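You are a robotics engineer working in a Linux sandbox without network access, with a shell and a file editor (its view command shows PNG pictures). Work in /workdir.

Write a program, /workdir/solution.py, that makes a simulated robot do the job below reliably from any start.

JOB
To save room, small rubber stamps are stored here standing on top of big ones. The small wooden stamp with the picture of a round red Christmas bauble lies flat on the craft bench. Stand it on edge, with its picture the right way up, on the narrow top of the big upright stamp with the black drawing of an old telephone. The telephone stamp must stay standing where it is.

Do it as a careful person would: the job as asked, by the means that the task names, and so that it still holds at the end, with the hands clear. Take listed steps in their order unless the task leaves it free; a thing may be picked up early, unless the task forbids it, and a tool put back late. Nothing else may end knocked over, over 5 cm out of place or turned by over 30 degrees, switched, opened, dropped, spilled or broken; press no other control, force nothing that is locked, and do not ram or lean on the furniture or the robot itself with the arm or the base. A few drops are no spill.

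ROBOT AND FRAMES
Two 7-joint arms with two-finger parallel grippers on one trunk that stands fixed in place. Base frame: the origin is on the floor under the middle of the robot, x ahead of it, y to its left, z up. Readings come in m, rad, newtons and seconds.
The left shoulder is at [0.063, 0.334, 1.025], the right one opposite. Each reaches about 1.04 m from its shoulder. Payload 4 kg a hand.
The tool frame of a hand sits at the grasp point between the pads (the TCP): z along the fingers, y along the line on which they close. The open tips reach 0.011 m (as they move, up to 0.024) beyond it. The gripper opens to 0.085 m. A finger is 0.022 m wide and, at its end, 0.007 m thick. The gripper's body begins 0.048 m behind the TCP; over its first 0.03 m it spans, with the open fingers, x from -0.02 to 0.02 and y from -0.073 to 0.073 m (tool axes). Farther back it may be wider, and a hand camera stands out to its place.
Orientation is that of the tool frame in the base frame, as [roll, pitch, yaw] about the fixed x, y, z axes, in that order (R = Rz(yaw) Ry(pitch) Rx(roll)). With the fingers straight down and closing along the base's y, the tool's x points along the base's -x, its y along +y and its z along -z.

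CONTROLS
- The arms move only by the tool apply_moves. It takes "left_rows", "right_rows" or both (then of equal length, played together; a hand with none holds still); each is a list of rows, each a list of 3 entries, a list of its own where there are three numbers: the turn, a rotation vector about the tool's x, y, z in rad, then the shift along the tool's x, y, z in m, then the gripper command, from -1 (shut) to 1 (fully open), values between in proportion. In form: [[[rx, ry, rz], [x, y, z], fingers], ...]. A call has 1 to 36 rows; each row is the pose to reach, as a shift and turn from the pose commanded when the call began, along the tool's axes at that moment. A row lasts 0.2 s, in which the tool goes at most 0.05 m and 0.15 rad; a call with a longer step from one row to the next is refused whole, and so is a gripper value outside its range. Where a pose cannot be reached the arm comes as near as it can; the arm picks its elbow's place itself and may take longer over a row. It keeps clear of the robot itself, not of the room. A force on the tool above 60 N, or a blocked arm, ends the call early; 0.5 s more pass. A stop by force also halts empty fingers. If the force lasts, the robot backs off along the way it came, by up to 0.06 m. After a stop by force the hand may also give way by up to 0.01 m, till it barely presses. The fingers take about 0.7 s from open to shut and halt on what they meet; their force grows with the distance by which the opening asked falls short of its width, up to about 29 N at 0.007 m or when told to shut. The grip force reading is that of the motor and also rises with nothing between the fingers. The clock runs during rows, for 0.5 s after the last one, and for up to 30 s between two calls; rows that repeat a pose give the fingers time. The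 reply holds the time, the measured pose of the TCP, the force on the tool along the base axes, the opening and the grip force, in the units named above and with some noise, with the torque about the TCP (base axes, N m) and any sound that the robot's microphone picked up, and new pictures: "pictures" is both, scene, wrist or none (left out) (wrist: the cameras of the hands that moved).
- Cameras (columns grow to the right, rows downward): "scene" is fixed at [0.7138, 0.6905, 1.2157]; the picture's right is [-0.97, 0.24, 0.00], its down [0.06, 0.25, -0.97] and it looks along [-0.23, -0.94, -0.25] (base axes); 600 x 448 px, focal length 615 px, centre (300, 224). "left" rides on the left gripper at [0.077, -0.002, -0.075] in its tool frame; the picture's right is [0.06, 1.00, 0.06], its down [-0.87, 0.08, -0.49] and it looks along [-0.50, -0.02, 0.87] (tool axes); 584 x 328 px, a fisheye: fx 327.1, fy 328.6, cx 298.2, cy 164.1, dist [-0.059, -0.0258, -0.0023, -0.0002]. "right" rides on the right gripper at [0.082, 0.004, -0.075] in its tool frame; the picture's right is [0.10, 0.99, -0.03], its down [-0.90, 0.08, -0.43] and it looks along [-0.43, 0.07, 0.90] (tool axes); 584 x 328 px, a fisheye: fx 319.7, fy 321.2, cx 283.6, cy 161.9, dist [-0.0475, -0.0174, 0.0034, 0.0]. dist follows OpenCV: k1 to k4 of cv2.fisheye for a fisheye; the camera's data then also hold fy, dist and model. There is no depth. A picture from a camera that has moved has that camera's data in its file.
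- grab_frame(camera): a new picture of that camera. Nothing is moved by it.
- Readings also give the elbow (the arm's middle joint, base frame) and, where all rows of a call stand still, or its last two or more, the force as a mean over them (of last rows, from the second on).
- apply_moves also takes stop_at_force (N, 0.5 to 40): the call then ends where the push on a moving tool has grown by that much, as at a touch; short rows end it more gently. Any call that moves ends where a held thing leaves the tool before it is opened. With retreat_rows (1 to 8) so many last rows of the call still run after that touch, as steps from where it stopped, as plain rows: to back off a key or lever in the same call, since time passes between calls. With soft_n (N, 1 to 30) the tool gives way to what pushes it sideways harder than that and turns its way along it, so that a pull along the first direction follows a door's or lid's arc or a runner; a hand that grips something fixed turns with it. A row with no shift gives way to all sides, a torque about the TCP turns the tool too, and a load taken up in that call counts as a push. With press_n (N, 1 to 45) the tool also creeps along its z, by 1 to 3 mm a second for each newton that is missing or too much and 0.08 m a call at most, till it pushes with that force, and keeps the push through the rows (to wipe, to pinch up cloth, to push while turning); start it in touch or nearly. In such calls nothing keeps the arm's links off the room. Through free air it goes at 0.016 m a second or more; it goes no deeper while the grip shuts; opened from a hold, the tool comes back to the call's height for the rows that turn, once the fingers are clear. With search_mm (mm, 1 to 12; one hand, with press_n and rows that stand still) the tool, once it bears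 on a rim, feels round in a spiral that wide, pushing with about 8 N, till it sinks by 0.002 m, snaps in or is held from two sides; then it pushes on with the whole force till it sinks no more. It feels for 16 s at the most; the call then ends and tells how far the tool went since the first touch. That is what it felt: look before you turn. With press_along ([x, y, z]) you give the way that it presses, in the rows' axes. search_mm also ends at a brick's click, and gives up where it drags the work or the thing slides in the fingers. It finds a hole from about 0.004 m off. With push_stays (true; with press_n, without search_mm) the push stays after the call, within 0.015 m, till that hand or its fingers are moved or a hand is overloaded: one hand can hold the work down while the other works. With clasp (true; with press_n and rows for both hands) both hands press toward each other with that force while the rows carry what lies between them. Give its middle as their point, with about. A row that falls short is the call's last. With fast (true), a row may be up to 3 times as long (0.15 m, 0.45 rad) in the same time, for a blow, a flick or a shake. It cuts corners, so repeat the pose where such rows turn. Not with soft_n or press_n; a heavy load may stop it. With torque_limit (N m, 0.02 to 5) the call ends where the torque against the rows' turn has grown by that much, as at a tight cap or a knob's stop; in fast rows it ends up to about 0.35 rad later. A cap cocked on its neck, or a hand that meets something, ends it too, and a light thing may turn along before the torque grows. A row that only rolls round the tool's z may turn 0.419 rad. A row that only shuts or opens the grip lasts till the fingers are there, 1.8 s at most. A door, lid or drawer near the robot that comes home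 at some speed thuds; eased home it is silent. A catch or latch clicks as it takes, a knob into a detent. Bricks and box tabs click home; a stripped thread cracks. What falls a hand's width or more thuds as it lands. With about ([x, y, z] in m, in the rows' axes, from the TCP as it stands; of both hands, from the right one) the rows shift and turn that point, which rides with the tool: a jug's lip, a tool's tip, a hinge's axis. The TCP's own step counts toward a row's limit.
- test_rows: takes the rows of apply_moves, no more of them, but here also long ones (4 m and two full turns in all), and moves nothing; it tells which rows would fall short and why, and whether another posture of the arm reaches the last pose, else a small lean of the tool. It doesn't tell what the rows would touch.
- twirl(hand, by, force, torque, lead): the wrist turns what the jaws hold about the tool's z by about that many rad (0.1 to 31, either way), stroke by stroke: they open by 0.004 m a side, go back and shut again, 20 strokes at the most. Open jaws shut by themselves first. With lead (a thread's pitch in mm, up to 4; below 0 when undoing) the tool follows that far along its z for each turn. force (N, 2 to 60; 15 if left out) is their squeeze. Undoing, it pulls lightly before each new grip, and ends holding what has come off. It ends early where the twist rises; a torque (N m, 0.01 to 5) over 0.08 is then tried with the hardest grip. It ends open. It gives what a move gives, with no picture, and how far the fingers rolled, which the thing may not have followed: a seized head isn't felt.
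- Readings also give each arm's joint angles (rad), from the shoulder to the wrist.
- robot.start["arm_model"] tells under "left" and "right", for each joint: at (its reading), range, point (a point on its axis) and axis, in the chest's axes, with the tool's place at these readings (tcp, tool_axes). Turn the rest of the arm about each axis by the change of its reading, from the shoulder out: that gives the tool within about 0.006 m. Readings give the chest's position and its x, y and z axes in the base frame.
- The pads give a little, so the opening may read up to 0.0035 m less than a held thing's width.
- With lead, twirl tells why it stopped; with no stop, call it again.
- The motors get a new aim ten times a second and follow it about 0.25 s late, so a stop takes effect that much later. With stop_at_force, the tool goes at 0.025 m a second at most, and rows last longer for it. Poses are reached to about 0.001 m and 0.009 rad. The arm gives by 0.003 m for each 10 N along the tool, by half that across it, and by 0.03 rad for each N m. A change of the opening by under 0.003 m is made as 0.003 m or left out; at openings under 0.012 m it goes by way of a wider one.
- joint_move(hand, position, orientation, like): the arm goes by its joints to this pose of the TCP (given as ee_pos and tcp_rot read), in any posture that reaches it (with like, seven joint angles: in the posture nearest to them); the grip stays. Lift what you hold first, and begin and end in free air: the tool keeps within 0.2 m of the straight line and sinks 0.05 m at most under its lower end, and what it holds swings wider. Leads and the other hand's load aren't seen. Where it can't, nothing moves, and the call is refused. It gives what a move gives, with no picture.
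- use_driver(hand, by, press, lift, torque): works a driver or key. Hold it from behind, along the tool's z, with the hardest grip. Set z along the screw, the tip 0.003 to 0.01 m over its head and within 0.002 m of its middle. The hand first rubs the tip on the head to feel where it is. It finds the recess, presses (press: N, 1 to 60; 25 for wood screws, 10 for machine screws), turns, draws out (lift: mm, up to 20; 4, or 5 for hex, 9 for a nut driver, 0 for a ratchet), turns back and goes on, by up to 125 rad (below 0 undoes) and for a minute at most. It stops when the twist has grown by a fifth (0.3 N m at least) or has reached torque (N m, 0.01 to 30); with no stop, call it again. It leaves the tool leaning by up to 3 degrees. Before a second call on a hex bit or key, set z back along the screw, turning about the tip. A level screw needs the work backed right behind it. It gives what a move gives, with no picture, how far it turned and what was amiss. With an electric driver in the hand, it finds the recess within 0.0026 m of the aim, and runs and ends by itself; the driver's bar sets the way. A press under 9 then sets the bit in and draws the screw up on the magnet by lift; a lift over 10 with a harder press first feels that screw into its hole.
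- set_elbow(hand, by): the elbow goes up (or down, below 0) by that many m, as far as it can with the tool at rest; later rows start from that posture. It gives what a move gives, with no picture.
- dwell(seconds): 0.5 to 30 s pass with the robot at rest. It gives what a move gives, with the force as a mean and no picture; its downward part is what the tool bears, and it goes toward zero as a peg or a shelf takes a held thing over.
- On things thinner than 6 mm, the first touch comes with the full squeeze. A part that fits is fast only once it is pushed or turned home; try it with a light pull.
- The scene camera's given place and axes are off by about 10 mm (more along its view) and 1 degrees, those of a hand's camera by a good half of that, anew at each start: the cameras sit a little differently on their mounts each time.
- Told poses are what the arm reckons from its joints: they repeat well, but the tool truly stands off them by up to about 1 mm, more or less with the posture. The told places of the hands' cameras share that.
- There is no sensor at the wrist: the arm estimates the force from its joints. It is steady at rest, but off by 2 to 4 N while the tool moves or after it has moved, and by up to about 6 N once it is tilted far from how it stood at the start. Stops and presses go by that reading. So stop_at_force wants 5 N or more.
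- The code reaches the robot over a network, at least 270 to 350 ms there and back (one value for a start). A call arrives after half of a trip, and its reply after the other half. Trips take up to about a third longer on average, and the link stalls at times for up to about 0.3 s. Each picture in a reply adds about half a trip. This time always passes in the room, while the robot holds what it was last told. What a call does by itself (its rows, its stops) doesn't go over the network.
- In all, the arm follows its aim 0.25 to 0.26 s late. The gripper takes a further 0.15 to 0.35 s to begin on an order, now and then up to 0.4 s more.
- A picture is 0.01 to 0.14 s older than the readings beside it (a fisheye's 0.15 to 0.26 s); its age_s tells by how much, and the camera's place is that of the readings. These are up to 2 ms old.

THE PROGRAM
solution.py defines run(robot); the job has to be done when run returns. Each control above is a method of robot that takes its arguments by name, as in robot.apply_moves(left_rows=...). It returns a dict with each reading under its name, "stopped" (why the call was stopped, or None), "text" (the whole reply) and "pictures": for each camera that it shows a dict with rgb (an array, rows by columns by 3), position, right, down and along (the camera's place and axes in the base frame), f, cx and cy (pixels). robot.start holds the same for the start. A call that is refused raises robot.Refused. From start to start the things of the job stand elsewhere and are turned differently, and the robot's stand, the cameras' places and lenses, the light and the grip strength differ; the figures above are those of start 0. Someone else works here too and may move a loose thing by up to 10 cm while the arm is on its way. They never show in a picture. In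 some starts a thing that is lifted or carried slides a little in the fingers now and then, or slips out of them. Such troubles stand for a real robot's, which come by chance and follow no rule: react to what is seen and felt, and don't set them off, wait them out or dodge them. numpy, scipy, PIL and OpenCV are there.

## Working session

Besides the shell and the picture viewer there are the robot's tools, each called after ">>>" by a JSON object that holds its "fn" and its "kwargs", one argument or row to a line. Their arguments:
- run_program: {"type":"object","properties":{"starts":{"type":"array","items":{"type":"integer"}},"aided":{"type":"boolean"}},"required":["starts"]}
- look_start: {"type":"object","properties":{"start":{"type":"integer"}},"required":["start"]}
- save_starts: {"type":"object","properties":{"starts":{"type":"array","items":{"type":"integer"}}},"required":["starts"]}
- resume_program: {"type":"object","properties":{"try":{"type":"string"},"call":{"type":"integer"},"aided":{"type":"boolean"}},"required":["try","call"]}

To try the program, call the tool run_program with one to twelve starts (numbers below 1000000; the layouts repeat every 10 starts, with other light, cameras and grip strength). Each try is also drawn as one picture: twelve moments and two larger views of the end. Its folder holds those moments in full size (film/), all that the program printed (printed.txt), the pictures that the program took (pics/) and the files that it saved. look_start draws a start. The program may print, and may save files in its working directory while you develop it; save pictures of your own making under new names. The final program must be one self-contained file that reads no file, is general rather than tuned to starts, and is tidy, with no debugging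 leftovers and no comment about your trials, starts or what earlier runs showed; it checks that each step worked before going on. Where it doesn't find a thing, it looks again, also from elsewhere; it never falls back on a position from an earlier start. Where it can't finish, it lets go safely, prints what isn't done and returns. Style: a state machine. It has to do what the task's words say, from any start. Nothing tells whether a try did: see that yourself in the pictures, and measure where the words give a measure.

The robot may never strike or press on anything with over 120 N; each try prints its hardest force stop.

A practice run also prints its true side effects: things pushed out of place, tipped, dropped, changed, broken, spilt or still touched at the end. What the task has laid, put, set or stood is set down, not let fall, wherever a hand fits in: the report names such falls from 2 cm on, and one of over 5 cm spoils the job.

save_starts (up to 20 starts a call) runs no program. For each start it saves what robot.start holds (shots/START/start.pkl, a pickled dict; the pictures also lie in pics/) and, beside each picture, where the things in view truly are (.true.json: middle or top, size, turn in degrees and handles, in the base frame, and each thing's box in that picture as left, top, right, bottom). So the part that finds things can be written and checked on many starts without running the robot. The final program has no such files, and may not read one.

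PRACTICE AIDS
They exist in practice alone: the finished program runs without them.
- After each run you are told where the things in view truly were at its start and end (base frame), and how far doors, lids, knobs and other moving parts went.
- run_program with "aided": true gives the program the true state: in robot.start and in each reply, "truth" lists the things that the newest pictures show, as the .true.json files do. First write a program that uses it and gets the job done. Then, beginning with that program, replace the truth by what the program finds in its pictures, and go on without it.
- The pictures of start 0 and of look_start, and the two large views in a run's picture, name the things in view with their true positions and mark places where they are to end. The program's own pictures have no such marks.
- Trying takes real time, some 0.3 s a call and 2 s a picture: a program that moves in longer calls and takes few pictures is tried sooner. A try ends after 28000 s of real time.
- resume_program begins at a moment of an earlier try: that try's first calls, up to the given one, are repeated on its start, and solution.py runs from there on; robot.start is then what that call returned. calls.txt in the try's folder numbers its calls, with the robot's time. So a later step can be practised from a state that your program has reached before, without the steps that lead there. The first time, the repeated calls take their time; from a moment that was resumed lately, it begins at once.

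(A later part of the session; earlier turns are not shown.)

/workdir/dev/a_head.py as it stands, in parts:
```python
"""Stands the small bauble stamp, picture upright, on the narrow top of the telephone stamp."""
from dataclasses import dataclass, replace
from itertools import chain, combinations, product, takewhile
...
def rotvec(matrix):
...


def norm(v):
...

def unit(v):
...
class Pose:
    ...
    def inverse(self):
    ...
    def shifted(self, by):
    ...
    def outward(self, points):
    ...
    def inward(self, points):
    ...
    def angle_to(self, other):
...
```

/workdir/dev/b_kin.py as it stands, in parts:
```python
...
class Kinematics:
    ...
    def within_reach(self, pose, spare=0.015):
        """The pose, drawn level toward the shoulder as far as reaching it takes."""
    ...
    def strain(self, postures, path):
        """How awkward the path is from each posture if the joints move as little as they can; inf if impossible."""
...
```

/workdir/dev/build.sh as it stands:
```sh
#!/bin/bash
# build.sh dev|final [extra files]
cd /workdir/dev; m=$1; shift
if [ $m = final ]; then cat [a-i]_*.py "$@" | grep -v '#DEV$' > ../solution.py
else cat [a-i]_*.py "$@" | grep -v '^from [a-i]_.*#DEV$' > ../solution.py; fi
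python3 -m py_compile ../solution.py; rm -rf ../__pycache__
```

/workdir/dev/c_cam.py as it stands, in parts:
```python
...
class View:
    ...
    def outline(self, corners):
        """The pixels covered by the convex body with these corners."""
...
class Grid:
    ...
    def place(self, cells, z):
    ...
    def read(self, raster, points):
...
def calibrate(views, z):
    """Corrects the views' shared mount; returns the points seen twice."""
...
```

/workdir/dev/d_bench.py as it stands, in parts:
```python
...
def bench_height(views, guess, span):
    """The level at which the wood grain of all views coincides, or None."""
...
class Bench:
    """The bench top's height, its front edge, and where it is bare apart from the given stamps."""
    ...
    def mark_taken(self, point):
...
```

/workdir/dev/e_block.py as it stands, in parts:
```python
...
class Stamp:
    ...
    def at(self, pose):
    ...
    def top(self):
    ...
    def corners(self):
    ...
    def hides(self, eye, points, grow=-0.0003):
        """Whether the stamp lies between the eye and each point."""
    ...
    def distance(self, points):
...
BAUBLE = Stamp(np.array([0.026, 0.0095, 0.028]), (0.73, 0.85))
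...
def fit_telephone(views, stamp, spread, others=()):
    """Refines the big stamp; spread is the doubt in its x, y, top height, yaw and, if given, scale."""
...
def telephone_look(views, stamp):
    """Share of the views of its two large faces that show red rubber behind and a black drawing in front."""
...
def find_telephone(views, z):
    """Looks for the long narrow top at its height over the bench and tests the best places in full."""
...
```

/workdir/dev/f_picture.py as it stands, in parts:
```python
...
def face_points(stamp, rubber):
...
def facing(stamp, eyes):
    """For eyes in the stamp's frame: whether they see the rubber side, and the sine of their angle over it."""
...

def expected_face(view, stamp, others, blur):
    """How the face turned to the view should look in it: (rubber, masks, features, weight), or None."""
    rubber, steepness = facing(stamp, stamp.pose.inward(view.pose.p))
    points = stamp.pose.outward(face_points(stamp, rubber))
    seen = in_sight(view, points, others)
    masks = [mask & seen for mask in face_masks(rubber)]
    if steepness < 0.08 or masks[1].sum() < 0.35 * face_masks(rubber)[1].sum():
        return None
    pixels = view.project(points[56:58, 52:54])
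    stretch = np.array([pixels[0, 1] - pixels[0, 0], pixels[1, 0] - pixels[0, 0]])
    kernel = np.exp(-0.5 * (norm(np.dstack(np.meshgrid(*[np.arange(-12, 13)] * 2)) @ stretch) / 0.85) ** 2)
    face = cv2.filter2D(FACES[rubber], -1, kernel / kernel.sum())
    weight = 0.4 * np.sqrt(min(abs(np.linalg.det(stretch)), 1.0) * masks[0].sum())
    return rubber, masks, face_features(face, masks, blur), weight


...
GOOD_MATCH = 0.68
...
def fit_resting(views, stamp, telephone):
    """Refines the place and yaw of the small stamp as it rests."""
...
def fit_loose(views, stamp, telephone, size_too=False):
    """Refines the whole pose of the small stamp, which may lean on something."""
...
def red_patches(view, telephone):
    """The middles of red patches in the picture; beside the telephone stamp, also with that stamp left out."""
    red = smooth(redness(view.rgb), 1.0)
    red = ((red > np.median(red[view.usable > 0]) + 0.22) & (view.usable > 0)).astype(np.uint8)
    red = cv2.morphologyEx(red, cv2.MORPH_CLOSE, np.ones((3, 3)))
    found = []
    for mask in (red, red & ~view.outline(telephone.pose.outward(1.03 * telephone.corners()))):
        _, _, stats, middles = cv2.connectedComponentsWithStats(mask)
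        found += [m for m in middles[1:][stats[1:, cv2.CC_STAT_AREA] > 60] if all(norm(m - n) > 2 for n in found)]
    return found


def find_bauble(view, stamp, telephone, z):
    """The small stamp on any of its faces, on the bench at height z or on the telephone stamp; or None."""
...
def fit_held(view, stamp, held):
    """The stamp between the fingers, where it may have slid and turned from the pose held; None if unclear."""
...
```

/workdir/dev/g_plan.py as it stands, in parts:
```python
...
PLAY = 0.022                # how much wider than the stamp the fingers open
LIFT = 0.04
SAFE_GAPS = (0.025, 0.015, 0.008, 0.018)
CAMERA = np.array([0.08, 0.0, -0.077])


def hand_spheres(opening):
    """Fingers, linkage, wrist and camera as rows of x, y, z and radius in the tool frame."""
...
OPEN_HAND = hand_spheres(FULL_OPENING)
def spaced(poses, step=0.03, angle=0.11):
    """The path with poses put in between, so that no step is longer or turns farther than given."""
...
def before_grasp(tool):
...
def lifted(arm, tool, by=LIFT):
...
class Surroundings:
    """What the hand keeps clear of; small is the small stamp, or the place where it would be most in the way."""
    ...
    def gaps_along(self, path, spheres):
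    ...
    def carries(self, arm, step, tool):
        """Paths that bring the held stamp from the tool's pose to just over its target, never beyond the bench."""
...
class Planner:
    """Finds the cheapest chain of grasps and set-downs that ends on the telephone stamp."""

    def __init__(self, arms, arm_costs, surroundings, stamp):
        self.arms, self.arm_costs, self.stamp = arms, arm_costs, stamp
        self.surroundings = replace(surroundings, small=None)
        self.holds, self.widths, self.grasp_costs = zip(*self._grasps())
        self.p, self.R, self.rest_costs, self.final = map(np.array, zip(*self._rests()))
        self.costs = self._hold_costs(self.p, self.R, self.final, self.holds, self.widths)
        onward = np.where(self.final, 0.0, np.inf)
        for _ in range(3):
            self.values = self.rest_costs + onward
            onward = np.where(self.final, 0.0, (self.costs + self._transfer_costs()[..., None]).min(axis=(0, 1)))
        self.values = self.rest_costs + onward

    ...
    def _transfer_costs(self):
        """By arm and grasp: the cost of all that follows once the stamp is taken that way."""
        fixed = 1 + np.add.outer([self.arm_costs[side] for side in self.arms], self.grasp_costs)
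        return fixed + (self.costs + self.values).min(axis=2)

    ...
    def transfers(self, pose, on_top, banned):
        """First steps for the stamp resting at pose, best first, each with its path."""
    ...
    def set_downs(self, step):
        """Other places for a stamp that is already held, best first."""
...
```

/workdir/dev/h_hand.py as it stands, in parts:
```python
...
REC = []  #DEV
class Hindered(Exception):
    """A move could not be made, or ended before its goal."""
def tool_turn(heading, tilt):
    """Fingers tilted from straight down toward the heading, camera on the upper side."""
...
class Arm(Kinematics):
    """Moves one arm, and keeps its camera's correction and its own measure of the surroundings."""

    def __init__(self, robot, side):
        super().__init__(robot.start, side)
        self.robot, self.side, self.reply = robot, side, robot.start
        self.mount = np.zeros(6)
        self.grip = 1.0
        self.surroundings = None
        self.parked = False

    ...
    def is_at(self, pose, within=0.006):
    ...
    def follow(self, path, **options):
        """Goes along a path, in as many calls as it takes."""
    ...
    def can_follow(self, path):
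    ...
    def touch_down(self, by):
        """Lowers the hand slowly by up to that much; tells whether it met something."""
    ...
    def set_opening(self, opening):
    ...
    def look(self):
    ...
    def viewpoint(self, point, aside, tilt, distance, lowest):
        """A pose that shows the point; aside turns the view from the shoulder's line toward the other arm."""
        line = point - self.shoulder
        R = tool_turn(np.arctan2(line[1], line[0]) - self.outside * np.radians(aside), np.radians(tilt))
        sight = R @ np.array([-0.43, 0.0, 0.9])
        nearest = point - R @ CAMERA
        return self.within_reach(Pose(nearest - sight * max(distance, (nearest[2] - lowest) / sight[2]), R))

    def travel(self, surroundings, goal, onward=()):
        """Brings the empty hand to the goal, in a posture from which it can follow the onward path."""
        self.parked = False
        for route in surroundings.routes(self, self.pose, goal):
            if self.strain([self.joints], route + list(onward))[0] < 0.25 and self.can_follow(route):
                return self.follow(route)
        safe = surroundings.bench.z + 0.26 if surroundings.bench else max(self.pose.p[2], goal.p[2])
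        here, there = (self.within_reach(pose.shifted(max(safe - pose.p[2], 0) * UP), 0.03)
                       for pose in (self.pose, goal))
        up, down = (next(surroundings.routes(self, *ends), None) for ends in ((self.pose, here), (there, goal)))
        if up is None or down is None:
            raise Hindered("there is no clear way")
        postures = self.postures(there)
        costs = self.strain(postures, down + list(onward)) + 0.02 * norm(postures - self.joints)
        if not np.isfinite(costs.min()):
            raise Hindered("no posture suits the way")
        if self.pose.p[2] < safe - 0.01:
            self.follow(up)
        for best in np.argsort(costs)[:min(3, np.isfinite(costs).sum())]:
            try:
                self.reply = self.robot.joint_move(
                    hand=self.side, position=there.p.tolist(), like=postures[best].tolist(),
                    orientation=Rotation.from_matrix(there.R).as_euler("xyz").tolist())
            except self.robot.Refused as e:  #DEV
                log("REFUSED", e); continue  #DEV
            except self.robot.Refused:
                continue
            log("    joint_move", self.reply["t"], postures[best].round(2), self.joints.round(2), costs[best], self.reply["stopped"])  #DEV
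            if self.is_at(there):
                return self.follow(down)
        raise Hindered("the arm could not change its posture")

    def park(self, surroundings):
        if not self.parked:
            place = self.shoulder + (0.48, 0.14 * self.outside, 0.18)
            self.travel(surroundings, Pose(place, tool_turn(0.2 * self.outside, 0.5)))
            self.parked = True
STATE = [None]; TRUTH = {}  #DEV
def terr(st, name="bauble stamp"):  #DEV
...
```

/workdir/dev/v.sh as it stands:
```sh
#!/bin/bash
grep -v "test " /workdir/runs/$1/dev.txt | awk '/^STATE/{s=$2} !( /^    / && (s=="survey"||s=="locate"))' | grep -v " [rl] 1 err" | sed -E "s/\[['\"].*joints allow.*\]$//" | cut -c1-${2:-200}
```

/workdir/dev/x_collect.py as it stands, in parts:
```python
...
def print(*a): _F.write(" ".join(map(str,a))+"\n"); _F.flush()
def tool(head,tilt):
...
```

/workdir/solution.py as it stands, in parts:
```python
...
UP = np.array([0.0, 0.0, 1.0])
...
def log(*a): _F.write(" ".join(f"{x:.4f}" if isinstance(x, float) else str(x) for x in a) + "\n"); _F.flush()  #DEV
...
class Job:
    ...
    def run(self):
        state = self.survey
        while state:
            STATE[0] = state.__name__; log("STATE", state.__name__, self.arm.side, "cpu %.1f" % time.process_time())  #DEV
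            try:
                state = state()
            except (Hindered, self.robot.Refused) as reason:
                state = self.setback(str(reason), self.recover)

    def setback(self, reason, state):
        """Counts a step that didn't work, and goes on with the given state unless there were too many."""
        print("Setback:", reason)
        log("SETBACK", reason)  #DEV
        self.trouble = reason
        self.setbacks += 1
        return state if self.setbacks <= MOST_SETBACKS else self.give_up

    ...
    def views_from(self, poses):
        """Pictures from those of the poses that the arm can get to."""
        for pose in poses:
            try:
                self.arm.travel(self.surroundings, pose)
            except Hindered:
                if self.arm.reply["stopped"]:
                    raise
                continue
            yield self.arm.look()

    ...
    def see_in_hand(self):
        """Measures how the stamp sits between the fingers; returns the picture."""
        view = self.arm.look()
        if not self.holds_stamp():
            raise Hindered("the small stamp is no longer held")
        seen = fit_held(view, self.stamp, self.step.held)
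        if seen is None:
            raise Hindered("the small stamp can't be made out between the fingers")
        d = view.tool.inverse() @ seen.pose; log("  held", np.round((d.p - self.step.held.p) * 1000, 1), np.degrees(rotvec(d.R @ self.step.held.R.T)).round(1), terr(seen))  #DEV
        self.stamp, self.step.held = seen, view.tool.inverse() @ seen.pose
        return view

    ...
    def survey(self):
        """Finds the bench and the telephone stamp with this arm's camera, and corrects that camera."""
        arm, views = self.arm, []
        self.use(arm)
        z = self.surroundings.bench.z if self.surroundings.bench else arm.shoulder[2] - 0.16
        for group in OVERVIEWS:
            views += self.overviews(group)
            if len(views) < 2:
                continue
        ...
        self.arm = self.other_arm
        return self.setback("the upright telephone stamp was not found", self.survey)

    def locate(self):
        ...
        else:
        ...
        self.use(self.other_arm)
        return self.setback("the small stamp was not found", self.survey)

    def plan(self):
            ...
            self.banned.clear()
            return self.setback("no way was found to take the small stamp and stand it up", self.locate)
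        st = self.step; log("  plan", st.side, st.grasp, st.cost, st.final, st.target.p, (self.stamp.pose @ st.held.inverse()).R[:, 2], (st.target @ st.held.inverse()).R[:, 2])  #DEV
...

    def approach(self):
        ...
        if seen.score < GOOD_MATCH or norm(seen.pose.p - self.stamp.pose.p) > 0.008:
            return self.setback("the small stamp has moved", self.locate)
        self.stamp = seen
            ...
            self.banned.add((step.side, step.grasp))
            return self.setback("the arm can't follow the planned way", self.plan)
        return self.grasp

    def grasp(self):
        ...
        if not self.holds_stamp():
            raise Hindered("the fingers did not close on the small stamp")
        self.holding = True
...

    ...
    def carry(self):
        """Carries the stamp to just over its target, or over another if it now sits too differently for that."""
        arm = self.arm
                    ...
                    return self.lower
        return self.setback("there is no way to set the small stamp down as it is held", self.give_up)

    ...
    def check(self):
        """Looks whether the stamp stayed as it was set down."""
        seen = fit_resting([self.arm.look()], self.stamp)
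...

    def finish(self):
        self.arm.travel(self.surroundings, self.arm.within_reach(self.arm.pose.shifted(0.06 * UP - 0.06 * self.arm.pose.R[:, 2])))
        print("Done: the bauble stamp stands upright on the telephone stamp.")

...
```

```bash
cd /workdir/dev && cat > i_job.py <<'EOF'
from h_hand import *  #DEV


# ---------------------------------------------------------------------------------------------
# The job, as a state machine: each state is a method that returns the next state
# ---------------------------------------------------------------------------------------------

# Views of the bench from afar: ahead of and inward from the shoulder (m), turn aside and tilt (degrees).
OVERVIEWS = (((0.66, 0.08, -20, 40), (0.68, 0.27, 0, 25), (0.70, 0.41, 30, 55)),
             ((0.62, 0.55, 25, 50), (0.80, 0.40, -20, 55), (0.55, 0.30, 0, 25), (0.72, -0.10, -10, 45)))
# Views of one thing from nearby: turn aside and tilt (degrees).
CLOSE_UPS = ((35, 60), (0, 35), (-35, 60))
SIDE_VIEWS = ((-65, 65), (65, 65))
HOVER = 0.006
MOST_SETBACKS = 30
MOST_PLANS = 40


class Job:
    def __init__(self, robot):
        self.robot = robot
        self.arms = {side: Arm(robot, side) for side in ("right", "left")}
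        self.arm = self.arms["right"]
        self.surroundings = Surroundings()
        self.stamp = BAUBLE
        self.old_views, self.new_views = [], []
        self.step = None
        self.trail = []                 # the tool's way since it took the stamp; empty while nothing is held
        self.tried = set()              # grasps that were tried on the stamp as it rests now
        self.telephone_doubted = False
        self.setbacks = self.plans = self.lifts = 0
        self.trouble = None

    def run(self):
        state = self.survey
        while state:
            STATE[0] = state.__name__; log("STATE", state.__name__, self.arm.side, "cpu %.1f" % time.process_time())  #DEV
            try:
                state = state()
            except (Hindered, self.robot.Refused) as reason:
                state = self.setback(str(reason), self.recover)

    def setback(self, reason, state, weight=1):
        """Counts a step that didn't work, and goes on with the given state unless there were too many."""
        print("Setback:", reason)
        log("SETBACK", reason, self.arm.pose.p)  #DEV
        self.trouble = reason
        self.setbacks += weight
        return state if self.setbacks <= MOST_SETBACKS else self.give_up

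    # ----- looking -----

    @property
    def other_arm(self):
        return next(arm for arm in self.arms.values() if arm is not self.arm)

    @property
    def telephone(self):
        return self.surroundings.telephone

    @property
    def level(self):
        """The bench's height or, until that is measured, the middle of the range searched for it."""
        return self.surroundings.bench.z if self.surroundings.bench else self.arm.shoulder[2] - 0.16

    def views_from(self, poses):
        """Pictures from those of the poses that the arm can get to."""
        for pose in poses:
            if self.arm.travel(self.surroundings, pose):
                yield self.arm.look()

    def overviews(self, group):
        arm, z = self.arm, self.level
        points = [np.append(arm.shoulder[:2] + (ahead, -inward * arm.outside), z) for ahead, inward, _, _ in group]
        return self.views_from(arm.viewpoint(point, *view[2:], 0.38, z + 0.22) for point, view in zip(points, group))

    def near_viewpoint(self, point, aside, tilt):
        for lowest in (0.14, 0.16, 0.18, 0.2, 0.22):
            pose = self.arm.viewpoint(point, aside, tilt, 0.2, self.level + lowest)
            if self.surroundings.gaps_along([pose], OPEN_HAND).min() > 0.03:
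                break
        return pose

    def close_ups(self, point, angles=CLOSE_UPS):
        return self.views_from(self.near_viewpoint(point, aside, tilt) for aside, tilt in angles)

    def two_views_of(self, stamp):
        """Two pictures, well apart, that show one of the stamp's large faces."""
        options = []
        for aside, tilt in product((-60, -30, 0, 30, 60), (30, 55, 70)):
            pose = self.near_viewpoint(stamp.pose.p, aside, tilt)
            eye = pose.outward(CAMERA)
            worth = min(plainness(stamp, eye, self.telephone), 0.6) - 0.002 * abs(aside) - 0.004 * abs(tilt - 55)
            options.append((pose, eye, worth + 2 * unit(stamp.pose.p - eye) @ pose.R @ SIGHT))
        a, b = max(combinations(options, 2),
                   key=lambda pair: pair[0][2] + pair[1][2] + 4 * min(norm(pair[0][1] - pair[1][1]), 0.09))
        return list(self.views_from(sorted((a[0], b[0]), key=self.arm.pose.angle_to)))

    def search_views(self):
        """The newest pictures, then more from ever farther round the small stamp's last known place."""
        yield from reversed(self.new_views)
        if self.stamp.pose:
            yield self.arm.look()
            yield from self.close_ups(np.append(self.stamp.pose.p[:2], self.level))
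        for group in OVERVIEWS:
            yield from self.overviews(group)
        yield from self.close_ups(self.telephone.pose.p + (0.04, 0, 0), SIDE_VIEWS)

    def rests_as_known(self):
        """Whether the small stamp is seen where it should rest; None if the camera can't tell from here."""
        view = self.arm.look()
        seen = fit_resting([view], self.stamp, self.telephone)
        log("  resting", round(float(plainness(self.stamp, view.pose.p, self.telephone)), 2), terr(seen))  #DEV
        if seen.score < GOOD_MATCH:
            return None if plainness(self.stamp, view.pose.p, self.telephone) < 0.35 else False
        before, self.stamp, self.surroundings.small = self.stamp.pose, seen, seen
        return bool(norm(seen.pose.p - before.p) < 0.007 and seen.pose.angle_to(before) < 0.12)

    def see_in_hand(self):
        """Measures how the stamp sits between the fingers; returns the picture."""
        view = self.arm.look()
        if not self.holds_stamp():
            raise Hindered("the small stamp is no longer held")
        seen = fit_held(view, self.stamp, self.step.held)
        if seen is None:
            raise Hindered("the small stamp can't be made out between the fingers")
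        d = view.tool.inverse() @ seen.pose; log("  held", np.round((d.p - self.step.held.p) * 1000, 1), np.degrees(rotvec(d.R @ self.step.held.R.T)).round(1), terr(seen))  #DEV
        self.stamp, self.step.held = seen, view.tool.inverse() @ seen.pose
        return view

    def confirm_telephone(self, view):
        """Whether the telephone stamp is seen under the held stamp; the target follows small corrections."""
        known = self.telephone
        seen = fit_telephone([view], known, [0.0015, 0.0015, 0.001, 0.008], [self.stamp])
        log("  tel now", np.round(known.pose.inward(seen.pose.p) * 1000, 1), terr(seen, "telephone stamp"))  #DEV
        if seen.score < 0.17 or norm(seen.pose.p - known.pose.p) > 0.004:
            return False
        self.step.target = seen.pose @ known.pose.inverse() @ self.step.target
        self.surroundings.telephone = seen
        return True

    def is_on_top(self):
        return bool(self.stamp.pose.p[2] > self.telephone.top[2])

    def is_in_place(self):
        """Whether the small stamp stands upright, and squarely enough, near the middle of the narrow top."""
        local = self.telephone.pose.inverse() @ self.stamp.pose
        off = np.abs(local.p - (self.telephone.half[2] + self.stamp.half[2]) * UP)
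        return local.R[2, 2] > 0.99 and abs(local.R[0, 0]) > 0.9 and np.all(off < (0.022, 0.0065, 0.008))

    def lose_track(self):
        """Until the small stamp is seen again, the hand keeps out of all the room over the telephone stamp."""
        half = np.array([self.telephone.half[0] + 0.01, 0.02, 0.03])
        self.surroundings.small = Stamp(half, (0, 0), Pose(self.telephone.top + half[2] * UP, self.telephone.pose.R))

    # ----- handling -----

    def holds_stamp(self):
        return abs(self.arm.opening + 0.0015 - self.step.width) < 0.005

    def destinations(self):
        if self.step.target:
            yield self.step
        yield from Planner(self.arms, self.arm, self.surroundings, self.stamp).set_downs(self.step)

    def withdraw(self):
        """Backs the open hand away, or raises it where the telephone stamp is behind it."""
        here, spheres = self.arm.pose, hand_spheres(self.arm.opening)
        for goal in (self.arm.within_reach(before_grasp(here), 0.002), lifted(self.arm, here, 0.06)):
            path = spaced([here, goal], 0.012)
            gaps = self.surroundings.gaps_along(path, spheres)[0]
            if gaps.min() > min(0.005, gaps[0] - 0.001):
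                return self.arm.follow(path)

    def let_go(self):
        self.trail = []
        self.arm.set_opening(self.step.width + PLAY)
        self.withdraw()

    def return_stamp(self):
        """Takes the held stamp back along the way it came and sets it down by touch."""
        arm = self.arm
        reached = np.argmin([norm(pose.p - arm.pose.p) + 0.1 * pose.angle_to(arm.pose) for pose in self.trail])
        arm.follow(self.trail[reached::-1], stop_at_force=15)
        for _ in range(3):
            if arm.pose.p[2] > self.trail[0].p[2] - LIFT + 0.004:
                arm.touch_down(arm.pose.p[2] - self.trail[0].p[2] + LIFT + 0.003)
        self.stamp = self.stamp.at(arm.pose @ self.step.held)
        self.let_go()

    # ----- states -----

    def survey(self):
        """Finds the bench and the telephone stamp with the working arm's camera, and corrects that camera."""
        self.other_arm.park(self.surroundings)
        views = []
        for group in OVERVIEWS:
            views += self.overviews(group)
            if len(views) < 2:
                continue
            calibrate(views, self.level)
            z = bench_height(views, self.level, 0.12)
            telephone = z and find_telephone(views, z)
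            if not telephone:
                continue
            self.surroundings.telephone = telephone
            self.surroundings.bench = self.surroundings.bench or Bench(views, z, [telephone])
            views += self.close_ups(telephone.top)
            calibrate(views, z)
            z = bench_height(views, z, 0.02) or z
            telephone = fit_telephone(views, telephone, [0.004, 0.004, 0.003, 0.03, 0.02])
            telephone = fit_telephone(views, telephone, [0.001, 0.001, 0.001, 0.01, 0.01])
            log("  ", terr(telephone, "telephone stamp"), telephone_look(views, telephone), self.arm.mount * 1000)  #DEV
            if telephone.score > 0.25 and telephone_look(views, telephone) > 0.55:
                self.surroundings.telephone, self.surroundings.bench = telephone, Bench(views, z, [telephone])
                self.old_views, self.new_views = self.old_views[-8:], views
                return self.locate
        self.arm = self.other_arm
        return self.setback("the upright telephone stamp was not found", self.survey, weight=10)

    def locate(self):
        """Finds the small stamp, measures it from two sides and maps the free room on the bench."""
        def find(view):
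            return find_bauble(view, self.stamp, self.telephone, self.level)

        for glimpse in filter(None, map(find, self.search_views())):
            log("  glimpse", terr(glimpse))  #DEV
            views = self.two_views_of(glimpse)
            glimpse = next(filter(None, map(find, reversed(views))), glimpse)
            found = fit_loose(views, glimpse, self.telephone, size_too=self.stamp.pose is None)
            log("  located", terr(found))  #DEV
            if found.score < GOOD_MATCH:
                continue
            if self.stamp.pose and norm(found.pose.p - self.stamp.pose.p) > 0.01:
                self.tried.clear()
            for view in self.new_views + views:
                view.usable[view.outline(found.pose.outward(1.2 * found.corners()))] = 0
            self.old_views, self.new_views = self.old_views + self.new_views + views, []
            self.stamp = self.surroundings.small = found
            self.surroundings.bench = Bench(self.old_views, self.level, [self.telephone, found])
            return self.finish if self.is_in_place() else self.plan
        self.arm = self.other_arm
        return self.setback("the small stamp was not found", self.survey, weight=8)

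    def plan(self):
        """Chooses the next grasp and set-down; an arm that takes over first measures everything itself."""
        self.plans += 1
        if self.plans > MOST_PLANS:
            return self.setback("the small stamp was taken up too often", self.give_up)
        planner = Planner(self.arms, self.arm, self.surroundings, self.stamp)
        step = next(planner.transfers(self.stamp.pose, self.is_on_top(), self.tried), None)
        if step is None:
            self.tried.clear()
            return self.setback("no way was found to take the small stamp and stand it up", self.locate, weight=8)
        st = step; log("  plan", st.side, st.grasp, st.cost, st.final, st.target.p, (self.stamp.pose @ st.held.inverse()).R[:, 2], (st.target @ st.held.inverse()).R[:, 2])  #DEV
        if step.side != self.arm.side:
            self.arm = self.other_arm
            return self.survey
        self.step = step
        self.tried.add((step.side, step.grasp))
        return self.approach

    def approach(self):
        """Brings the open hand in front of the stamp and makes sure that it still rests there."""
        arm, step = self.arm, self.step
        arm.set_opening(step.width + PLAY)
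        if not (arm.travel(self.surroundings, step.path[0], step.path) and arm.can_follow(step.path)):
            return self.setback("the arm can't follow the planned way", self.plan)
        if self.rests_as_known() is False:
            return self.setback("the small stamp has moved", self.locate)
        return self.grasp

    def grasp(self):
        arm, step = self.arm, self.step
        arm.follow(spaced([arm.pose, self.stamp.pose @ step.held.inverse()], 0.005), stop_at_force=10)
        if self.rests_as_known() is False:
            raise Hindered("the small stamp has moved")
        arm.set_opening(0.0)
        if not self.holds_stamp():
            raise Hindered("the fingers did not close on the small stamp")
        self.trail, self.lifts = [lifted(arm, arm.pose)], 0
        return self.lift

    def lift(self):
        self.lifts += 1
        self.arm.follow(spaced([self.arm.pose, lifted(self.arm, self.arm.pose, LIFT / self.lifts)], 0.012))
        self.see_in_hand()
        return self.carry

    def carry(self):
        """Carries the stamp to just over its target, or over another if it now sits too differently for that."""
        arm = self.arm
        for step in self.destinations():
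            for path in self.surroundings.carries(arm, step, arm.pose):
                if np.isfinite(arm.strain([arm.joints], path)[0]) and arm.can_follow(path):
                    self.step, self.trail = step, self.trail + path
                    arm.follow(spaced(path, 0.02))
                    return self.aim
        return self.setback("there is no way to set the small stamp down as it is held", self.put_back)

    def aim(self):
        """Lines the stamp up closely over its target, by sight."""
        arm, step = self.arm, self.step
        view = self.see_in_hand()
        if step.final:
            # A doubt is settled by one new survey, which then counts for more than this single picture.
            self.telephone_doubted = not (self.confirm_telephone(view) or self.telephone_doubted)
            if self.telephone_doubted:
                return self.setback("the telephone stamp is not seen where it was", self.put_back)
        over = step.target.shifted(HOVER * UP)
        for within in (0.0015, 0.0015, 0.002, 0.0025, 0.003):
            arm.follow(spaced([arm.pose, over @ step.held.inverse()], 0.004, 0.04), stop_at_force=10)
            self.see_in_hand()
            within *= 1 if step.final else 2
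            if norm(self.stamp.pose.p - over.p) < within and self.stamp.pose.angle_to(over) < 16 * within:
                return self.lower
        raise Hindered("the small stamp could not be lined up over its place")

    def lower(self):
        """Lowers the stamp until it bears, and makes sure that it bears on its place."""
        target = self.step.target
        for _ in range(2):
            touched = self.arm.touch_down(self.stamp.pose.p[2] - target.p[2] + 0.006)
            self.see_in_hand()
            off = self.stamp.pose.p - target.p
            log("  touched", touched, "off", off)  #DEV
            if off[2] < 0.003:
                break
        within = 0.004 if self.step.final else 0.008
        if not touched or abs(off[2]) > 0.005 or norm(off[:2]) > within or self.stamp.pose.angle_to(target) > 20 * within:
            raise Hindered("the small stamp did not come to bear on its place")
        return self.release

    def release(self):
        self.stamp = self.stamp.at(Pose(self.stamp.pose.p, self.step.target.R))
        self.arm.set_opening(self.step.width + 0.006)
        self.let_go()
        self.tried.clear()
        return self.check

    def check(self):
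        """Looks whether the stamp stayed as it was set down."""
        if self.rests_as_known():
            return self.finish if self.is_in_place() else self.plan
        if self.step.final:
            self.lose_track()
        return self.locate

    def finish(self):
        """Takes the hand well clear and looks once more."""
        arm = self.arm
        arm.travel(self.surroundings, arm.within_reach(arm.pose.shifted(0.01 * UP - 0.08 * arm.pose.R[:, 2])))
        if self.rests_as_known() is False:
            self.lose_track()
            return self.setback("the small stamp did not stay on the telephone stamp", self.survey)
        print("Done: the bauble stamp stands upright on the telephone stamp.")

    def put_back(self):
        self.return_stamp()
        self.lose_track()
        return self.survey

    def recover(self):
        """Goes on after a move that went wrong: with the stamp if it is still held, else by looking for it."""
        arm, was_held = self.arm, bool(self.trail)
        if was_held and arm.grip == -1:
            arm.set_opening(0.0)
            if arm.opening > self.stamp.half[1]:
                if self.step.target and not self.step.final:
                    self.surroundings.bench.mark_taken(self.step.target.p)
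                    self.step.target = None
                return self.lift if self.lifts < 3 and self.holds_stamp() else self.put_back
        if was_held:
            self.stamp, self.trail = self.stamp.at(arm.pose @ self.step.held), []
            self.tried.clear()
            self.lose_track()
        with suppress(Hindered):
            if self.step and arm.pose.p[2] < self.level + 0.18:
                self.let_go()
        near_telephone = was_held and self.telephone.distance(self.stamp.pose.p) < 0.1
        return self.survey if near_telephone or not self.old_views else self.locate

    def give_up(self):
        """Lets go safely and tells what is left undone."""
        with suppress(Hindered, self.robot.Refused):
            if self.trail and self.arm.opening > self.stamp.half[1]:
                self.return_stamp()
            elif self.step and self.arm.pose.p[2] < self.level + 0.18:
                self.let_go()
        print(f"Not done: the bauble stamp was not stood on the telephone stamp ({self.trouble}).")


def run(robot):
    try: Job(robot).run()  #DEV
    finally: pickle.dump((robot.start, REC), open("rec.pkl", "wb"))  #DEV
    return  #DEV
    Job(robot).run()
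EOF
python3 - <<'EOF'
s=open('f_picture.py').read()
s=s.replace('''def expected_face(''','''def plainness(stamp, eye, telephone):
    """How well an eye sees a large face of the small stamp, from 0 (edge on, or hidden) to 1 (square on)."""
    rubber, steepness = facing(stamp, stamp.pose.inward(eye))
    hidden = telephone.hides(eye, stamp.pose.outward(face_points(stamp, rubber)[8::16, 4::16]), 0.002)
    return steepness * (1 - hidden.mean()) ** 2


def expected_face(''')
open('f_picture.py','w').write(s)
s=open('g_plan.py').read()
s=s.replace('CAMERA = np.array([0.08, 0.0, -0.077])\n','CAMERA = np.array([0.08, 0.0, -0.077])\nSIGHT = np.array([-0.43, 0.0, 0.9])\n')
s=s.replace('def __init__(self, arms, arm_costs, surroundings, stamp):','def __init__(self, arms, working_arm, surroundings, stamp):')
s=s.replace('        self.arms, self.arm_costs, self.stamp = arms, arm_costs, stamp\n','        self.arms, self.stamp = arms, stamp\n        self.arm_costs = [0.0 if arm is working_arm else 0.3 for arm in arms.values()]\n')
s=s.replace('[self.arm_costs[side] for side in self.arms]','self.arm_costs')
open('g_plan.py','w').write(s)
s=open('h_hand.py').read()
s=s.replace('R @ np.array([-0.43, 0.0, 0.9])','R @ SIGHT').replace('        self.surroundings = None\n','')
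s=s.replace("Moves one arm, and keeps its camera's correction and its own measure of the surroundings.","Moves one arm, and keeps its camera's correction.")
s=s.replace('''can follow the onward path."""''','''can follow the onward path; tells if it did."""''')
s=s.replace('''                return self.follow(route)
''','''                self.follow(route)
                return True
''').replace('raise Hindered("there is no clear way")','log("    NO WAY")  #DEV\n            return False').replace('raise Hindered("no posture suits the way")','log("    NO POSTURE")  #DEV\n            return False')
s=s.replace('''            if self.is_at(there):
                return self.follow(down)
        raise Hindered("the arm could not change its posture")
''','''            if not self.is_at(there):
                raise Hindered(self.reply["stopped"] or "the arm fell short")
            self.follow(down)
            return True
        return False
''')
s=s.replace('''            self.travel(surroundings, Pose(place, tool_turn(0.2 * self.outside, 0.5)))
            self.parked = True
''','''            self.parked = self.travel(surroundings, Pose(place, tool_turn(0.2 * self.outside, 0.5)))
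''')
open('h_hand.py','w').write(s)
EOF
./build.sh dev; grep -h "test " ../runs/006*/dev.txt | sed -E 's/[0-9.-]+/N/g' | sort | uniq -c | sort -rn | head
```

```text
    220     test every row is in reach
      9     test left hand would fall short: row N, N, N (row N: joint N, N at its end (N is at the shoulder); short by N m and N rad; another posture of the arm reaches the last pose)
      8     test right hand would fall short: row N, N, N (row N: joint N, N at its end (N is at the shoulder); short by N m and N rad; another posture of the arm reaches the last pose)
      1     test right hand would fall short: row N (row N: joint N at its end (N is at the shoulder); short by N m and N rad; another posture of the arm reaches the last pose)
```

>>> {"fn": "run_program", "kwargs": {
  "starts": [14,16,17,13,20,21],
  "aided": true
}}

```text
start 14: the program ran to its end; ended at 170 s after 75 calls; force stops 0; side effects: none; picture: runs/007_start14/film.png
truly, at the start (base frame, m): bauble stamp middle [0.823, -0.082, 0.873], turned -103.0 degrees; telephone stamp middle [0.726, 0.212, 0.904], turned 167.0 degrees
truly, at the end (base frame, m): bauble stamp middle [0.727, 0.218, 0.975], turned -13.0 degrees; telephone stamp middle [0.726, 0.212, 0.904], turned 167.0 degrees; greeting stamp middle [0.924, 0.162, 0.873], turned -135.0 degrees; ink pad middle [0.934, -0.046, 0.869], turned -107.0 degrees; leaf stamp middle [0.927, 0.317, 0.873], turned -73.0 degrees; star stamp middle [1.03, 0.198, 0.873], turned -159.0 degrees; snowflake stamp middle [1.051, 0.081, 0.873], turned -112.0 degrees; blank card middle [0.912, -0.217, 0.862], turned -76.0 degrees; ink pad lid middle [1.048, -0.05, 0.867], turned -91.0 degrees; daisy stamp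 middle [1.026, 0.295, 0.873], turned -119.0 degrees
Done: the bauble stamp stands upright on the telephone stamp.

start 16: the program crashed; ended at 67 s after 29 calls; force stops 0; side effects: none; picture: runs/007_start16/film.png
truly, at the start (base frame, m): bauble stamp middle [0.726, -0.206, 0.878], turned -110.0 degrees; telephone stamp middle [0.639, 0.079, 0.909], turned -50.0 degrees
truly, at the end (base frame, m): bauble stamp middle [0.726, -0.206, 0.878], turned -110.0 degrees; telephone stamp middle [0.639, 0.079, 0.909], turned -50.0 degrees; ink pad middle [0.831, -0.161, 0.874], turned -102.0 degrees; blank card middle [0.87, -0.304, 0.867], turned -95.0 degrees; small card middle [0.82, -0.518, 0.867], turned -113.0 degrees; ink pad lid middle [0.964, -0.187, 0.873], turned -85.0 degrees
Setback: the arm fell short
Traceback (most recent call last):
  File "solution.py", line 1625, in run
    try: Job(robot).run()  #DEV
         ~~~~~~~~~~~~~~^^
  File "solution.py", line 1270, in run
    state = state()
  File "solution.py", line 1608, in recover
    with suppress(Hindered):
         ^^^^^^^^
NameError: name 'suppress' is not defined

start 17: the program crashed; ended at 81 s after 38 calls; force stops 0; side effects: none; picture: runs/007_start17/film.png
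truly, at the start (base frame, m): bauble stamp middle [0.814, -0.038, 0.882], turned -77.0 degrees; telephone stamp middle [0.785, 0.161, 0.912], turned 79.0 degrees
truly, at the end (base frame, m): bauble stamp middle [0.814, -0.042, 0.882], turned -78.0 degrees; telephone stamp middle [0.785, 0.161, 0.912], turned 79.0 degrees; ink pad middle [0.906, 0.077, 0.878], turned -72.0 degrees; blank card middle [0.905, -0.158, 0.871], turned -67.0 degrees; ink pad lid middle [1.04, 0.023, 0.876], turned -92.0 degrees; greeting stamp middle [0.911, 0.221, 0.882], turned -119.0 degrees; snowflake stamp middle [1.031, 0.142, 0.882], turned -69.0 degrees; small card middle [0.917, -0.312, 0.871], turned -127.0 degrees; blank card middle [1.096, -0.143, 0.871], turned -82.0 degrees; ink pad lid middle [1.149, -0.01, 0.882], turned -79.0 degrees; ink pad middle [1.149, -0.01, 0.878], turned -79.0 degrees; star stamp middle [1.013, 0.258, 0.882], turned -138.0 degrees; let it snow stamp middle [1.145, 0.13, 0.886], turned -87.0 degrees; leaf stamp middle [0.899, 0.336, 0.882], turned -122.0 degrees; mitten stamp middle [1.16, 0.151, 0.91], turned -91.0 degrees; ink dauber middle [1.109, -0.307, 0.901], turned -112.0 degrees
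Setback: stopped in row 4 (right hand): the held thing left the tool; the commanded pose is now the measured one
Traceback (most recent call last):
  File "solution.py", line 1625, in run
    try: Job(robot).run()  #DEV
         ~~~~~~~~~~~~~~^^
  File "solution.py", line 1270, in run
    state = state()
  File "solution.py", line 1608, in recover
    with suppress(Hindered):
         ^^^^^^^^
NameError: name 'suppress' is not defined

start 13: the program ran to its end; ended at 331 s after 153 calls; force stops 0; side effects: none; picture: runs/007_start13/film.png
truly, at the start (base frame, m): bauble stamp middle [0.809, -0.065, 0.866], turned -96.0 degrees; telephone stamp middle [0.711, 0.159, 0.897], turned -45.0 degrees
truly, at the end (base frame, m): bauble stamp middle [0.712, 0.16, 0.968], turned -45.0 degrees; telephone stamp middle [0.711, 0.159, 0.897], turned -45.0 degrees; ink pad middle [0.928, -0.014, 0.862], turned -61.0 degrees; lamp head middle [0.8, -0.725, 1.048], turned to 0.0 degrees (shut -80.0, open 20.0); greeting stamp middle [0.931, 0.21, 0.866], turned -91.0 degrees; leaf stamp middle [0.896, 0.343, 0.866], turned -91.0 degrees
truly, parts that move: lamp head turns from -80 (shut) to 20 (open) degrees: 0 at the start, 0 to 0 on the way, 0 at the end
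Done: the bauble stamp stands upright on the telephone stamp.

start 20: the program ran to its end; ended at 295 s after 134 calls; force stops 0; side effects: none; picture: runs/007_start20/film.png
truly, at the start (base frame, m): bauble stamp middle [0.754, -0.077, 0.875], turned -80.0 degrees; telephone stamp middle [0.718, 0.132, 0.906], turned 31.0 degrees
truly, at the end (base frame, m): bauble stamp middle [0.721, 0.127, 0.977], turned -149.0 degrees; telephone stamp middle [0.718, 0.132, 0.906], turned 31.0 degrees; leaf stamp middle [0.845, 0.311, 0.875], turned -123.0 degrees; greeting stamp middle [0.862, 0.171, 0.875], turned -115.0 degrees; lamp head middle [0.709, -0.739, 1.056], turned to 0.0 degrees (shut -80.0, open 20.0); stamp brush middle [0.818, 0.479, 0.88], turned -51.0 degrees; star stamp middle [0.952, 0.22, 0.875], turned -57.0 degrees; ink pad middle [0.872, 0.03, 0.871], turned -108.0 degrees; daisy stamp middle [0.965, 0.321, 0.875], turned -47.0 degrees; snowflake stamp middle [0.977, 0.117, 0.875], turned -94.0 degrees; button stamp middle [0.974, 0.455, 0.879], turned 11.0 degrees
truly, parts that move: lamp head turns from -80 (shut) to 20 (open) degrees: 0 at the start, 0 to 0 on the way, 0 at the end
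Done: the bauble stamp stands upright on the telephone stamp.

start 21: the program crashed; ended at 66 s after 29 calls; force stops 0; side effects: none; picture: runs/007_start21/film.png
truly, at the start (base frame, m): bauble stamp middle [0.705, -0.174, 0.862], turned -78.0 degrees; telephone stamp middle [0.687, 0.124, 0.893], turned -26.0 degrees
truly, at the end (base frame, m): bauble stamp middle [0.705, -0.174, 0.862], turned -78.0 degrees; telephone stamp middle [0.687, 0.124, 0.893], turned -26.0 degrees; blank card middle [0.802, -0.3, 0.851], turned -90.0 degrees; ink pad middle [0.865, -0.122, 0.858], turned -114.0 degrees; small card middle [0.817, -0.47, 0.851], turned -150.0 degrees
Setback: the arm fell short
Traceback (most recent call last):
  File "solution.py", line 1625, in run
    try: Job(robot).run()  #DEV
         ~~~~~~~~~~~~~~^^
  File "solution.py", line 1270, in run
    state = state()
  File "solution.py", line 1608, in recover
    with suppress(Hindered):
         ^^^^^^^^
NameError: name 'suppress' is not defined
```

```bash
cd /workdir/dev && sed -i 's/^from dataclasses import/from contextlib import suppress\nfrom dataclasses import/' a_head.py; tail -n 8 ../runs/007_start16/dev.txt ../runs/007_start21/dev.txt | cut -c1-260; ./v.sh 007_start13 | grep -v "^    .*w 0.0[0-9]*  *$" | cut -c1-170; python3 -m pyflakes --version
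```

```text
==> ../runs/007_start16/dev.txt <==
    55.5000 r 14 err [-1.7  0.5  0.2] 0.0050 F [-2.1, -2.2, -1.0] w 0.0852  ["right joints allow a turn about the tool's z of: [5.061, -5.061]"]
    56.6000 r 1 err [ 0.  -0.2  0.1] 0.0010 F [-2.2, -2.2, -1.1] w 0.0852  ["right joints allow a turn about the tool's z of: [5.061, -5.061]"]
    test right hand would fall short: row 5 (row 5: joint 4 at its end (1 is at the shoulder); short by 0.013 m and 0.052 rad; no clear posture reaches the last pose from here; it does with the tool turned by 
    58.9000 r 5 err [ 0.3 -0.6  0.6] 0.0000 F [-1.6, -1.5, -2.2] w 0.0852  ["right joints allow a turn about the tool's z of: [1.047, -6.109]"]
    joint_move 62.3000 [ 1.61  0.51  1.92  2.37  0.98 -0.78 -1.16] [ 1.73  0.44  2.04  2.39  1.01 -0.73 -1.11] 0.0142 None
    67.0000 r 6 err [ 1.1  0.8 39.4] 0.0010 F [-3.1, -2.0, -0.9] w 0.0852  ['right hand out of reach, approached as far as the arm can: row 5 (row 5: joint 1, 4 at its end (1 is at the shoulder); short by 0.01 m and 0.0 rad)', "right joints allow a turn about 
SETBACK the arm fell short [ 0.5522 -0.2389  1.0464]
STATE recover right cpu 10.9

==> ../runs/007_start21/dev.txt <==
    53.5000 r 14 err [-0.5 -0.3 -0.5] 0.0060 F [2.0, 2.3, -1.4] w 0.0851  ["right joints allow a turn about the tool's z of: [5.061, -5.061]"]
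    54.5000 r 1 err [ 0.2  0.4 -0.1] 0.0020 F [1.8, 2.3, -1.3] w 0.0851  ["right joints allow a turn about the tool's z of: [5.061, -5.061]"]
    test right hand would fall short: row 4, 5 (row 4: joint 4 at its end (1 is at the shoulder); short by 0.009 m and 0.035 rad; no clear posture reaches the last pose from here; it does with the tool turned 
    57.4000 r 5 err [-0.1  0.6  0.1] 0.0020 F [0.8, 0.0, -2.9] w 0.0851  ["right joints allow a turn about the tool's z of: [1.222, -6.109]"]
    joint_move 61.7000 [ 1.66  0.51  1.92  2.44  0.92 -0.82 -1.08] [ 1.78  0.44  2.05  2.46  0.96 -0.78 -1.03] 0.0168 None
    66.3000 r 6 err [ 1.8  0.7 77.3] 0.0030 F [0.1, 0.5, -1.7] w 0.0851  ['right hand out of reach, approached as far as the arm can: row 4 (row 4: joint 1, 4 at its end (1 is at the shoulder); short by 0.02 m and 0.0 rad)', "right joints allow a turn about th
SETBACK the arm fell short [ 0.5326 -0.2186  1.0681]
STATE recover right cpu 9.3
STATE survey right cpu 0.6
bench 0.8553 0.3704
tel [(0.52, [0.709, 0.154]), (0.52, [0.709, 0.154]), (0.09, [0.709, 0.155]), (0.09, [0.709, 0.155]), (0.08, [0.606, 0.253])]
bench 0.8545 0.3635
   [5] tel [0.7108 0.158  0.8969] yaw -45.3 tilt 0.0 w 125.2 score 0.52 | ERR [-0.2 -1.  -0.1] true -45.0 0 1.0000 [-0.9555 -2.2528 -1.4728  2.5246 -2.3284 -1.3589]
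STATE locate right cpu 8.7
  glimpse [5] bau [ 0.811  -0.0676  0.8631] yaw -96.5 tilt 90.0 w 52.0 score 0.83 | ERR [ 2.  -2.6 -2.9] true -96.0 90
  located [7] bau [ 0.8094 -0.0654  0.8649] yaw -96.4 tilt 90.0 w 51.7 score 0.91 | ERR [ 0.4 -0.4 -1.1] true -96.0 90
STATE plan right cpu 12.3
  plan left 31 2.7998 False [ 0.72   -0.09    0.8689] [ 0.6388 -0.0714 -0.766 ] [-0.     -0.6428 -0.766 ]
STATE survey left cpu 14.4
bench 0.8563 0.3177
tel [(0.23, [0.708, 0.154]), (0.18, [0.708, 0.154]), (0.09, [0.583, 0.435]), (0.08, [0.582, 0.449]), (0.07, [0.581, 0.463])]
bench 0.8543 0.3304
   [13] tel [0.7088 0.1589 0.896 ] yaw -45.3 tilt 0.0 w 126.4 score 0.52 | ERR [-2.2 -0.1 -1. ] true -45.0 0 1.0000 [  0.1284   4.5152 -11.5596   7.7217  -0.9208   2.1912
STATE locate left cpu 21.4
  glimpse [13] bau [ 0.8149 -0.0714  0.8585] yaw -96.0 tilt 90.0 w 51.7 score 0.77 | ERR [ 5.9 -6.4 -7.5] true -96.0 90
  located [15] bau [ 0.8081 -0.0654  0.865 ] yaw -95.9 tilt 90.0 w 51.7 score 0.79 | ERR [-0.9 -0.4 -1. ] true -96.0 90
STATE plan left cpu 30.9
  plan right 31 2.7253 False [ 0.72   -0.12    0.8687] [ 0.6393 -0.0665 -0.766 ] [ 0.      0.6428 -0.766 ]
STATE survey right cpu 32.7
bench 0.8549 0.3556
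tel [(0.53, [0.709, 0.155]), (0.53, [0.709, 0.155]), (0.09, [0.709, 0.155]), (0.09, [0.709, 0.155]), (0.08, [0.596, 0.277])]
bench 0.8541 0.3566
   [21] tel [0.711  0.1589 0.8957] yaw -45.4 tilt 0.0 w 125.8 score 0.57 | ERR [-0.  -0.1 -1.3] true -45.0 0 1.0000 [-1.1122 -2.4752 -1.4481  2.0487 -2.1455 -1.3644]
STATE locate right cpu 39.8
  glimpse [21] bau [ 0.8102 -0.0665  0.8641] yaw -95.9 tilt 90.0 w 51.7 score 0.84 | ERR [ 1.2 -1.5 -1.9] true -96.0 90
  located [23] bau [ 0.8085 -0.0655  0.8664] yaw -96.4 tilt 90.0 w 51.7 score 0.92 | ERR [-0.5 -0.5  0.4] true -96.0 90
STATE plan right cpu 44.4
  plan right 30 2.7164 False [ 0.72   -0.12    0.8685] [ 0.4969 -0.0553 -0.866 ] [ 0.     0.5   -0.866]
STATE approach right cpu 46.3
  resting 0.9500 [24] bau [ 0.8085 -0.0651  0.8667] yaw -96.3 tilt 90.0 w 51.7 score 0.97 | ERR [-0.5 -0.1  0.7] true -96.0 90
STATE grasp right cpu 46.5
  resting 0.8900 [25] bau [ 0.8091 -0.0655  0.8663] yaw -96.3 tilt 90.0 w 51.7 score 0.97 | ERR [ 0.1 -0.5  0.3] true -96.0 90
STATE lift right cpu 46.7
  held [0.6 0.3 1.2] [-0.2  0.   0.3] [26] bau [ 0.8095 -0.066   0.9058] yaw -96.5 tilt 89.8 w 51.7 score 0.97 | ERR [ 0.5 -0.  -0.2] true -97.0 90
STATE carry right cpu 46.9
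STATE aim right cpu 46.9
  held [-0.1 -0.1 -0.3] [ 0.2  0.1 -0.1] [27] bau [ 0.7205 -0.1199  0.907 ] yaw -0.2 tilt 89.7 w 51.7 score 0.98 | ERR [ 0.5  0.1 -0. ] true 0.0 90
  held [0.2 0.2 0. ] [-0.1 -0.  -0. ] [28] bau [ 0.7196 -0.12    0.8717] yaw 0.1 tilt 90.2 w 51.7 score 0.98 | ERR [ 0.6 -0.   0.7] true 0.0 90
STATE lower right cpu 47.2
    209.4000 r 24 err [ 0.2 -0.1  6.6] 0.0020 F [-1.0, 0.9, 0.8] w 0.0520 stopped in row 19 (right hand): the force on the tool changed by as much as was asked; the comma
  held [-0.1 -0.4 -0. ] [ 0.  0. -0.] [29] bau [ 0.7194 -0.1201  0.8667] yaw 0.1 tilt 90.1 w 51.7 score 0.98 | ERR [ 0.4 -0.1  0.7] true 0.0 90
  touched True off [-0.0006 -0.0001  0.0006]
STATE release right cpu 47.4
STATE check right cpu 47.4
  resting 0.9500 [30] bau [ 0.7191 -0.1204  0.8664] yaw 0.1 tilt 90.0 w 51.7 score 0.97 | ERR [ 0.1 -0.4  0.4] true 0.0 90
STATE plan right cpu 47.6
  plan left 50 1.4078 True [0.7092 0.1571 0.9662] [ 0.0012 -0.766  -0.6428] [ 0.4575  0.4515 -0.766 ]
STATE survey left cpu 49.4
bench 0.8550 0.3691
tel [(0.29, [0.708, 0.157]), (0.22, [0.707, 0.157]), (0.09, [0.585, 0.427]), (0.09, [0.583, 0.444]), (0.08, [0.582, 0.458])]
bench 0.8554 0.3601
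   [36] tel [0.7096 0.1586 0.8977] yaw -45.4 tilt 0.0 w 126.2 score 0.55 | ERR [-1.4 -0.4  0.7] true -45.0 0 1.0000 [  0.2426   4.1728 -10.6129   7.6087  -0.8147   4.7527
STATE locate left cpu 56.5
  glimpse [36] bau [ 0.7201 -0.138   0.8511] yaw 0.0 tilt 90.0 w 51.7 score 0.72 | ERR [  1.1 -18.  -14.9] true 0.0 90
  located [38] bau [ 0.718  -0.1203  0.8673] yaw 0.2 tilt 90.0 w 51.7 score 0.83 | ERR [-1.  -0.3  1.3] true 0.0 90
STATE plan left cpu 67.2
  plan left 50 1.0950 True [0.7078 0.1568 0.9683] [ 0.0023 -0.766  -0.6428] [ 0.4573  0.4517 -0.766 ]
STATE approach left cpu 69.1
    joint_move 289.3000 [ 0.46  0.94  0.81  0.65  1.63 -1.65 -1.67] [ 0.46  0.91  0.79  0.68  1.66 -1.65 -1.66] 0.0895 None
  resting 0.8900 [39] bau [ 0.719  -0.1196  0.8675] yaw 0.3 tilt 90.0 w 51.7 score 0.96 | ERR [-0.   0.4  1.5] true 0.0 90
STATE grasp left cpu 69.3
  resting 0.9100 [40] bau [ 0.7188 -0.1192  0.8679] yaw 0.2 tilt 90.0 w 51.7 score 0.97 | ERR [-0.2  0.8  1.9] true 0.0 90
STATE lift left cpu 69.5
  held [ 0.1  0.7 -0.8] [-0.2 -0.3  0.5] [41] bau [ 0.7183 -0.1187  0.9072] yaw 0.1 tilt 89.7 w 51.7 score 0.97 | ERR [-0.7  1.3  1.2] true 0.0 90
STATE carry left cpu 69.7
STATE aim left cpu 69.7
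  held [-0.  -0.2  0.3] [-0.   0.4  0.1] [42] bau [0.7098 0.1584 0.9936] yaw -45.6 tilt 0.5 w 51.7 score 0.97 | ERR [-1.2  0.4  0.6] true -45.0 0
  tel now [-0.3  1.5 -0.4] [42] tel [0.7104 0.1599 0.8973] yaw -45.2 tilt 0.0 w 126.2 score 0.51 | ERR [-0.6  0.9  0.3] true -45.0 0
  held [ 0.4  0.1 -0.1] [-0.   0.1 -0. ] [43] bau [0.7106 0.1604 0.9734] yaw -45.3 tilt 0.0 w 51.7 score 0.97 | ERR [-1.4  0.4  0.4] true -45.0 0
STATE lower left cpu 70.1
    318.2000 l 24 err [-0.2  0.   6.3] 0.0000 F [-0.8, -0.3, 0.8] w 0.0520 stopped in row 20 (left hand): the force on the tool changed by as much as was asked; the comma
  held [-0.1  0.2  0.1] [ 0.1 -0.   0.1] [44] bau [0.7098 0.1598 0.9684] yaw -45.4 tilt 0.0 w 51.7 score 0.97 | ERR [-1.2 -0.2  0.4] true -45.0 0
  touched True off [-0.0006 -0.0001  0.0006]
STATE release left cpu 70.3
STATE check left cpu 70.3
  resting 0.8400 [45] bau [0.7107 0.1604 0.9681] yaw -44.7 tilt 0.0 w 51.7 score 0.96 | ERR [-1.3  0.4  0.1] true -45.0 0
STATE finish left cpu 70.5
  resting 0.7800 [46] bau [0.7111 0.1603 0.968 ] yaw -44.5 tilt 0.0 w 51.7 score 0.91 | ERR [-0.9  0.3  0. ] true -45.0 0
python3.13: No module named pyflakes
```

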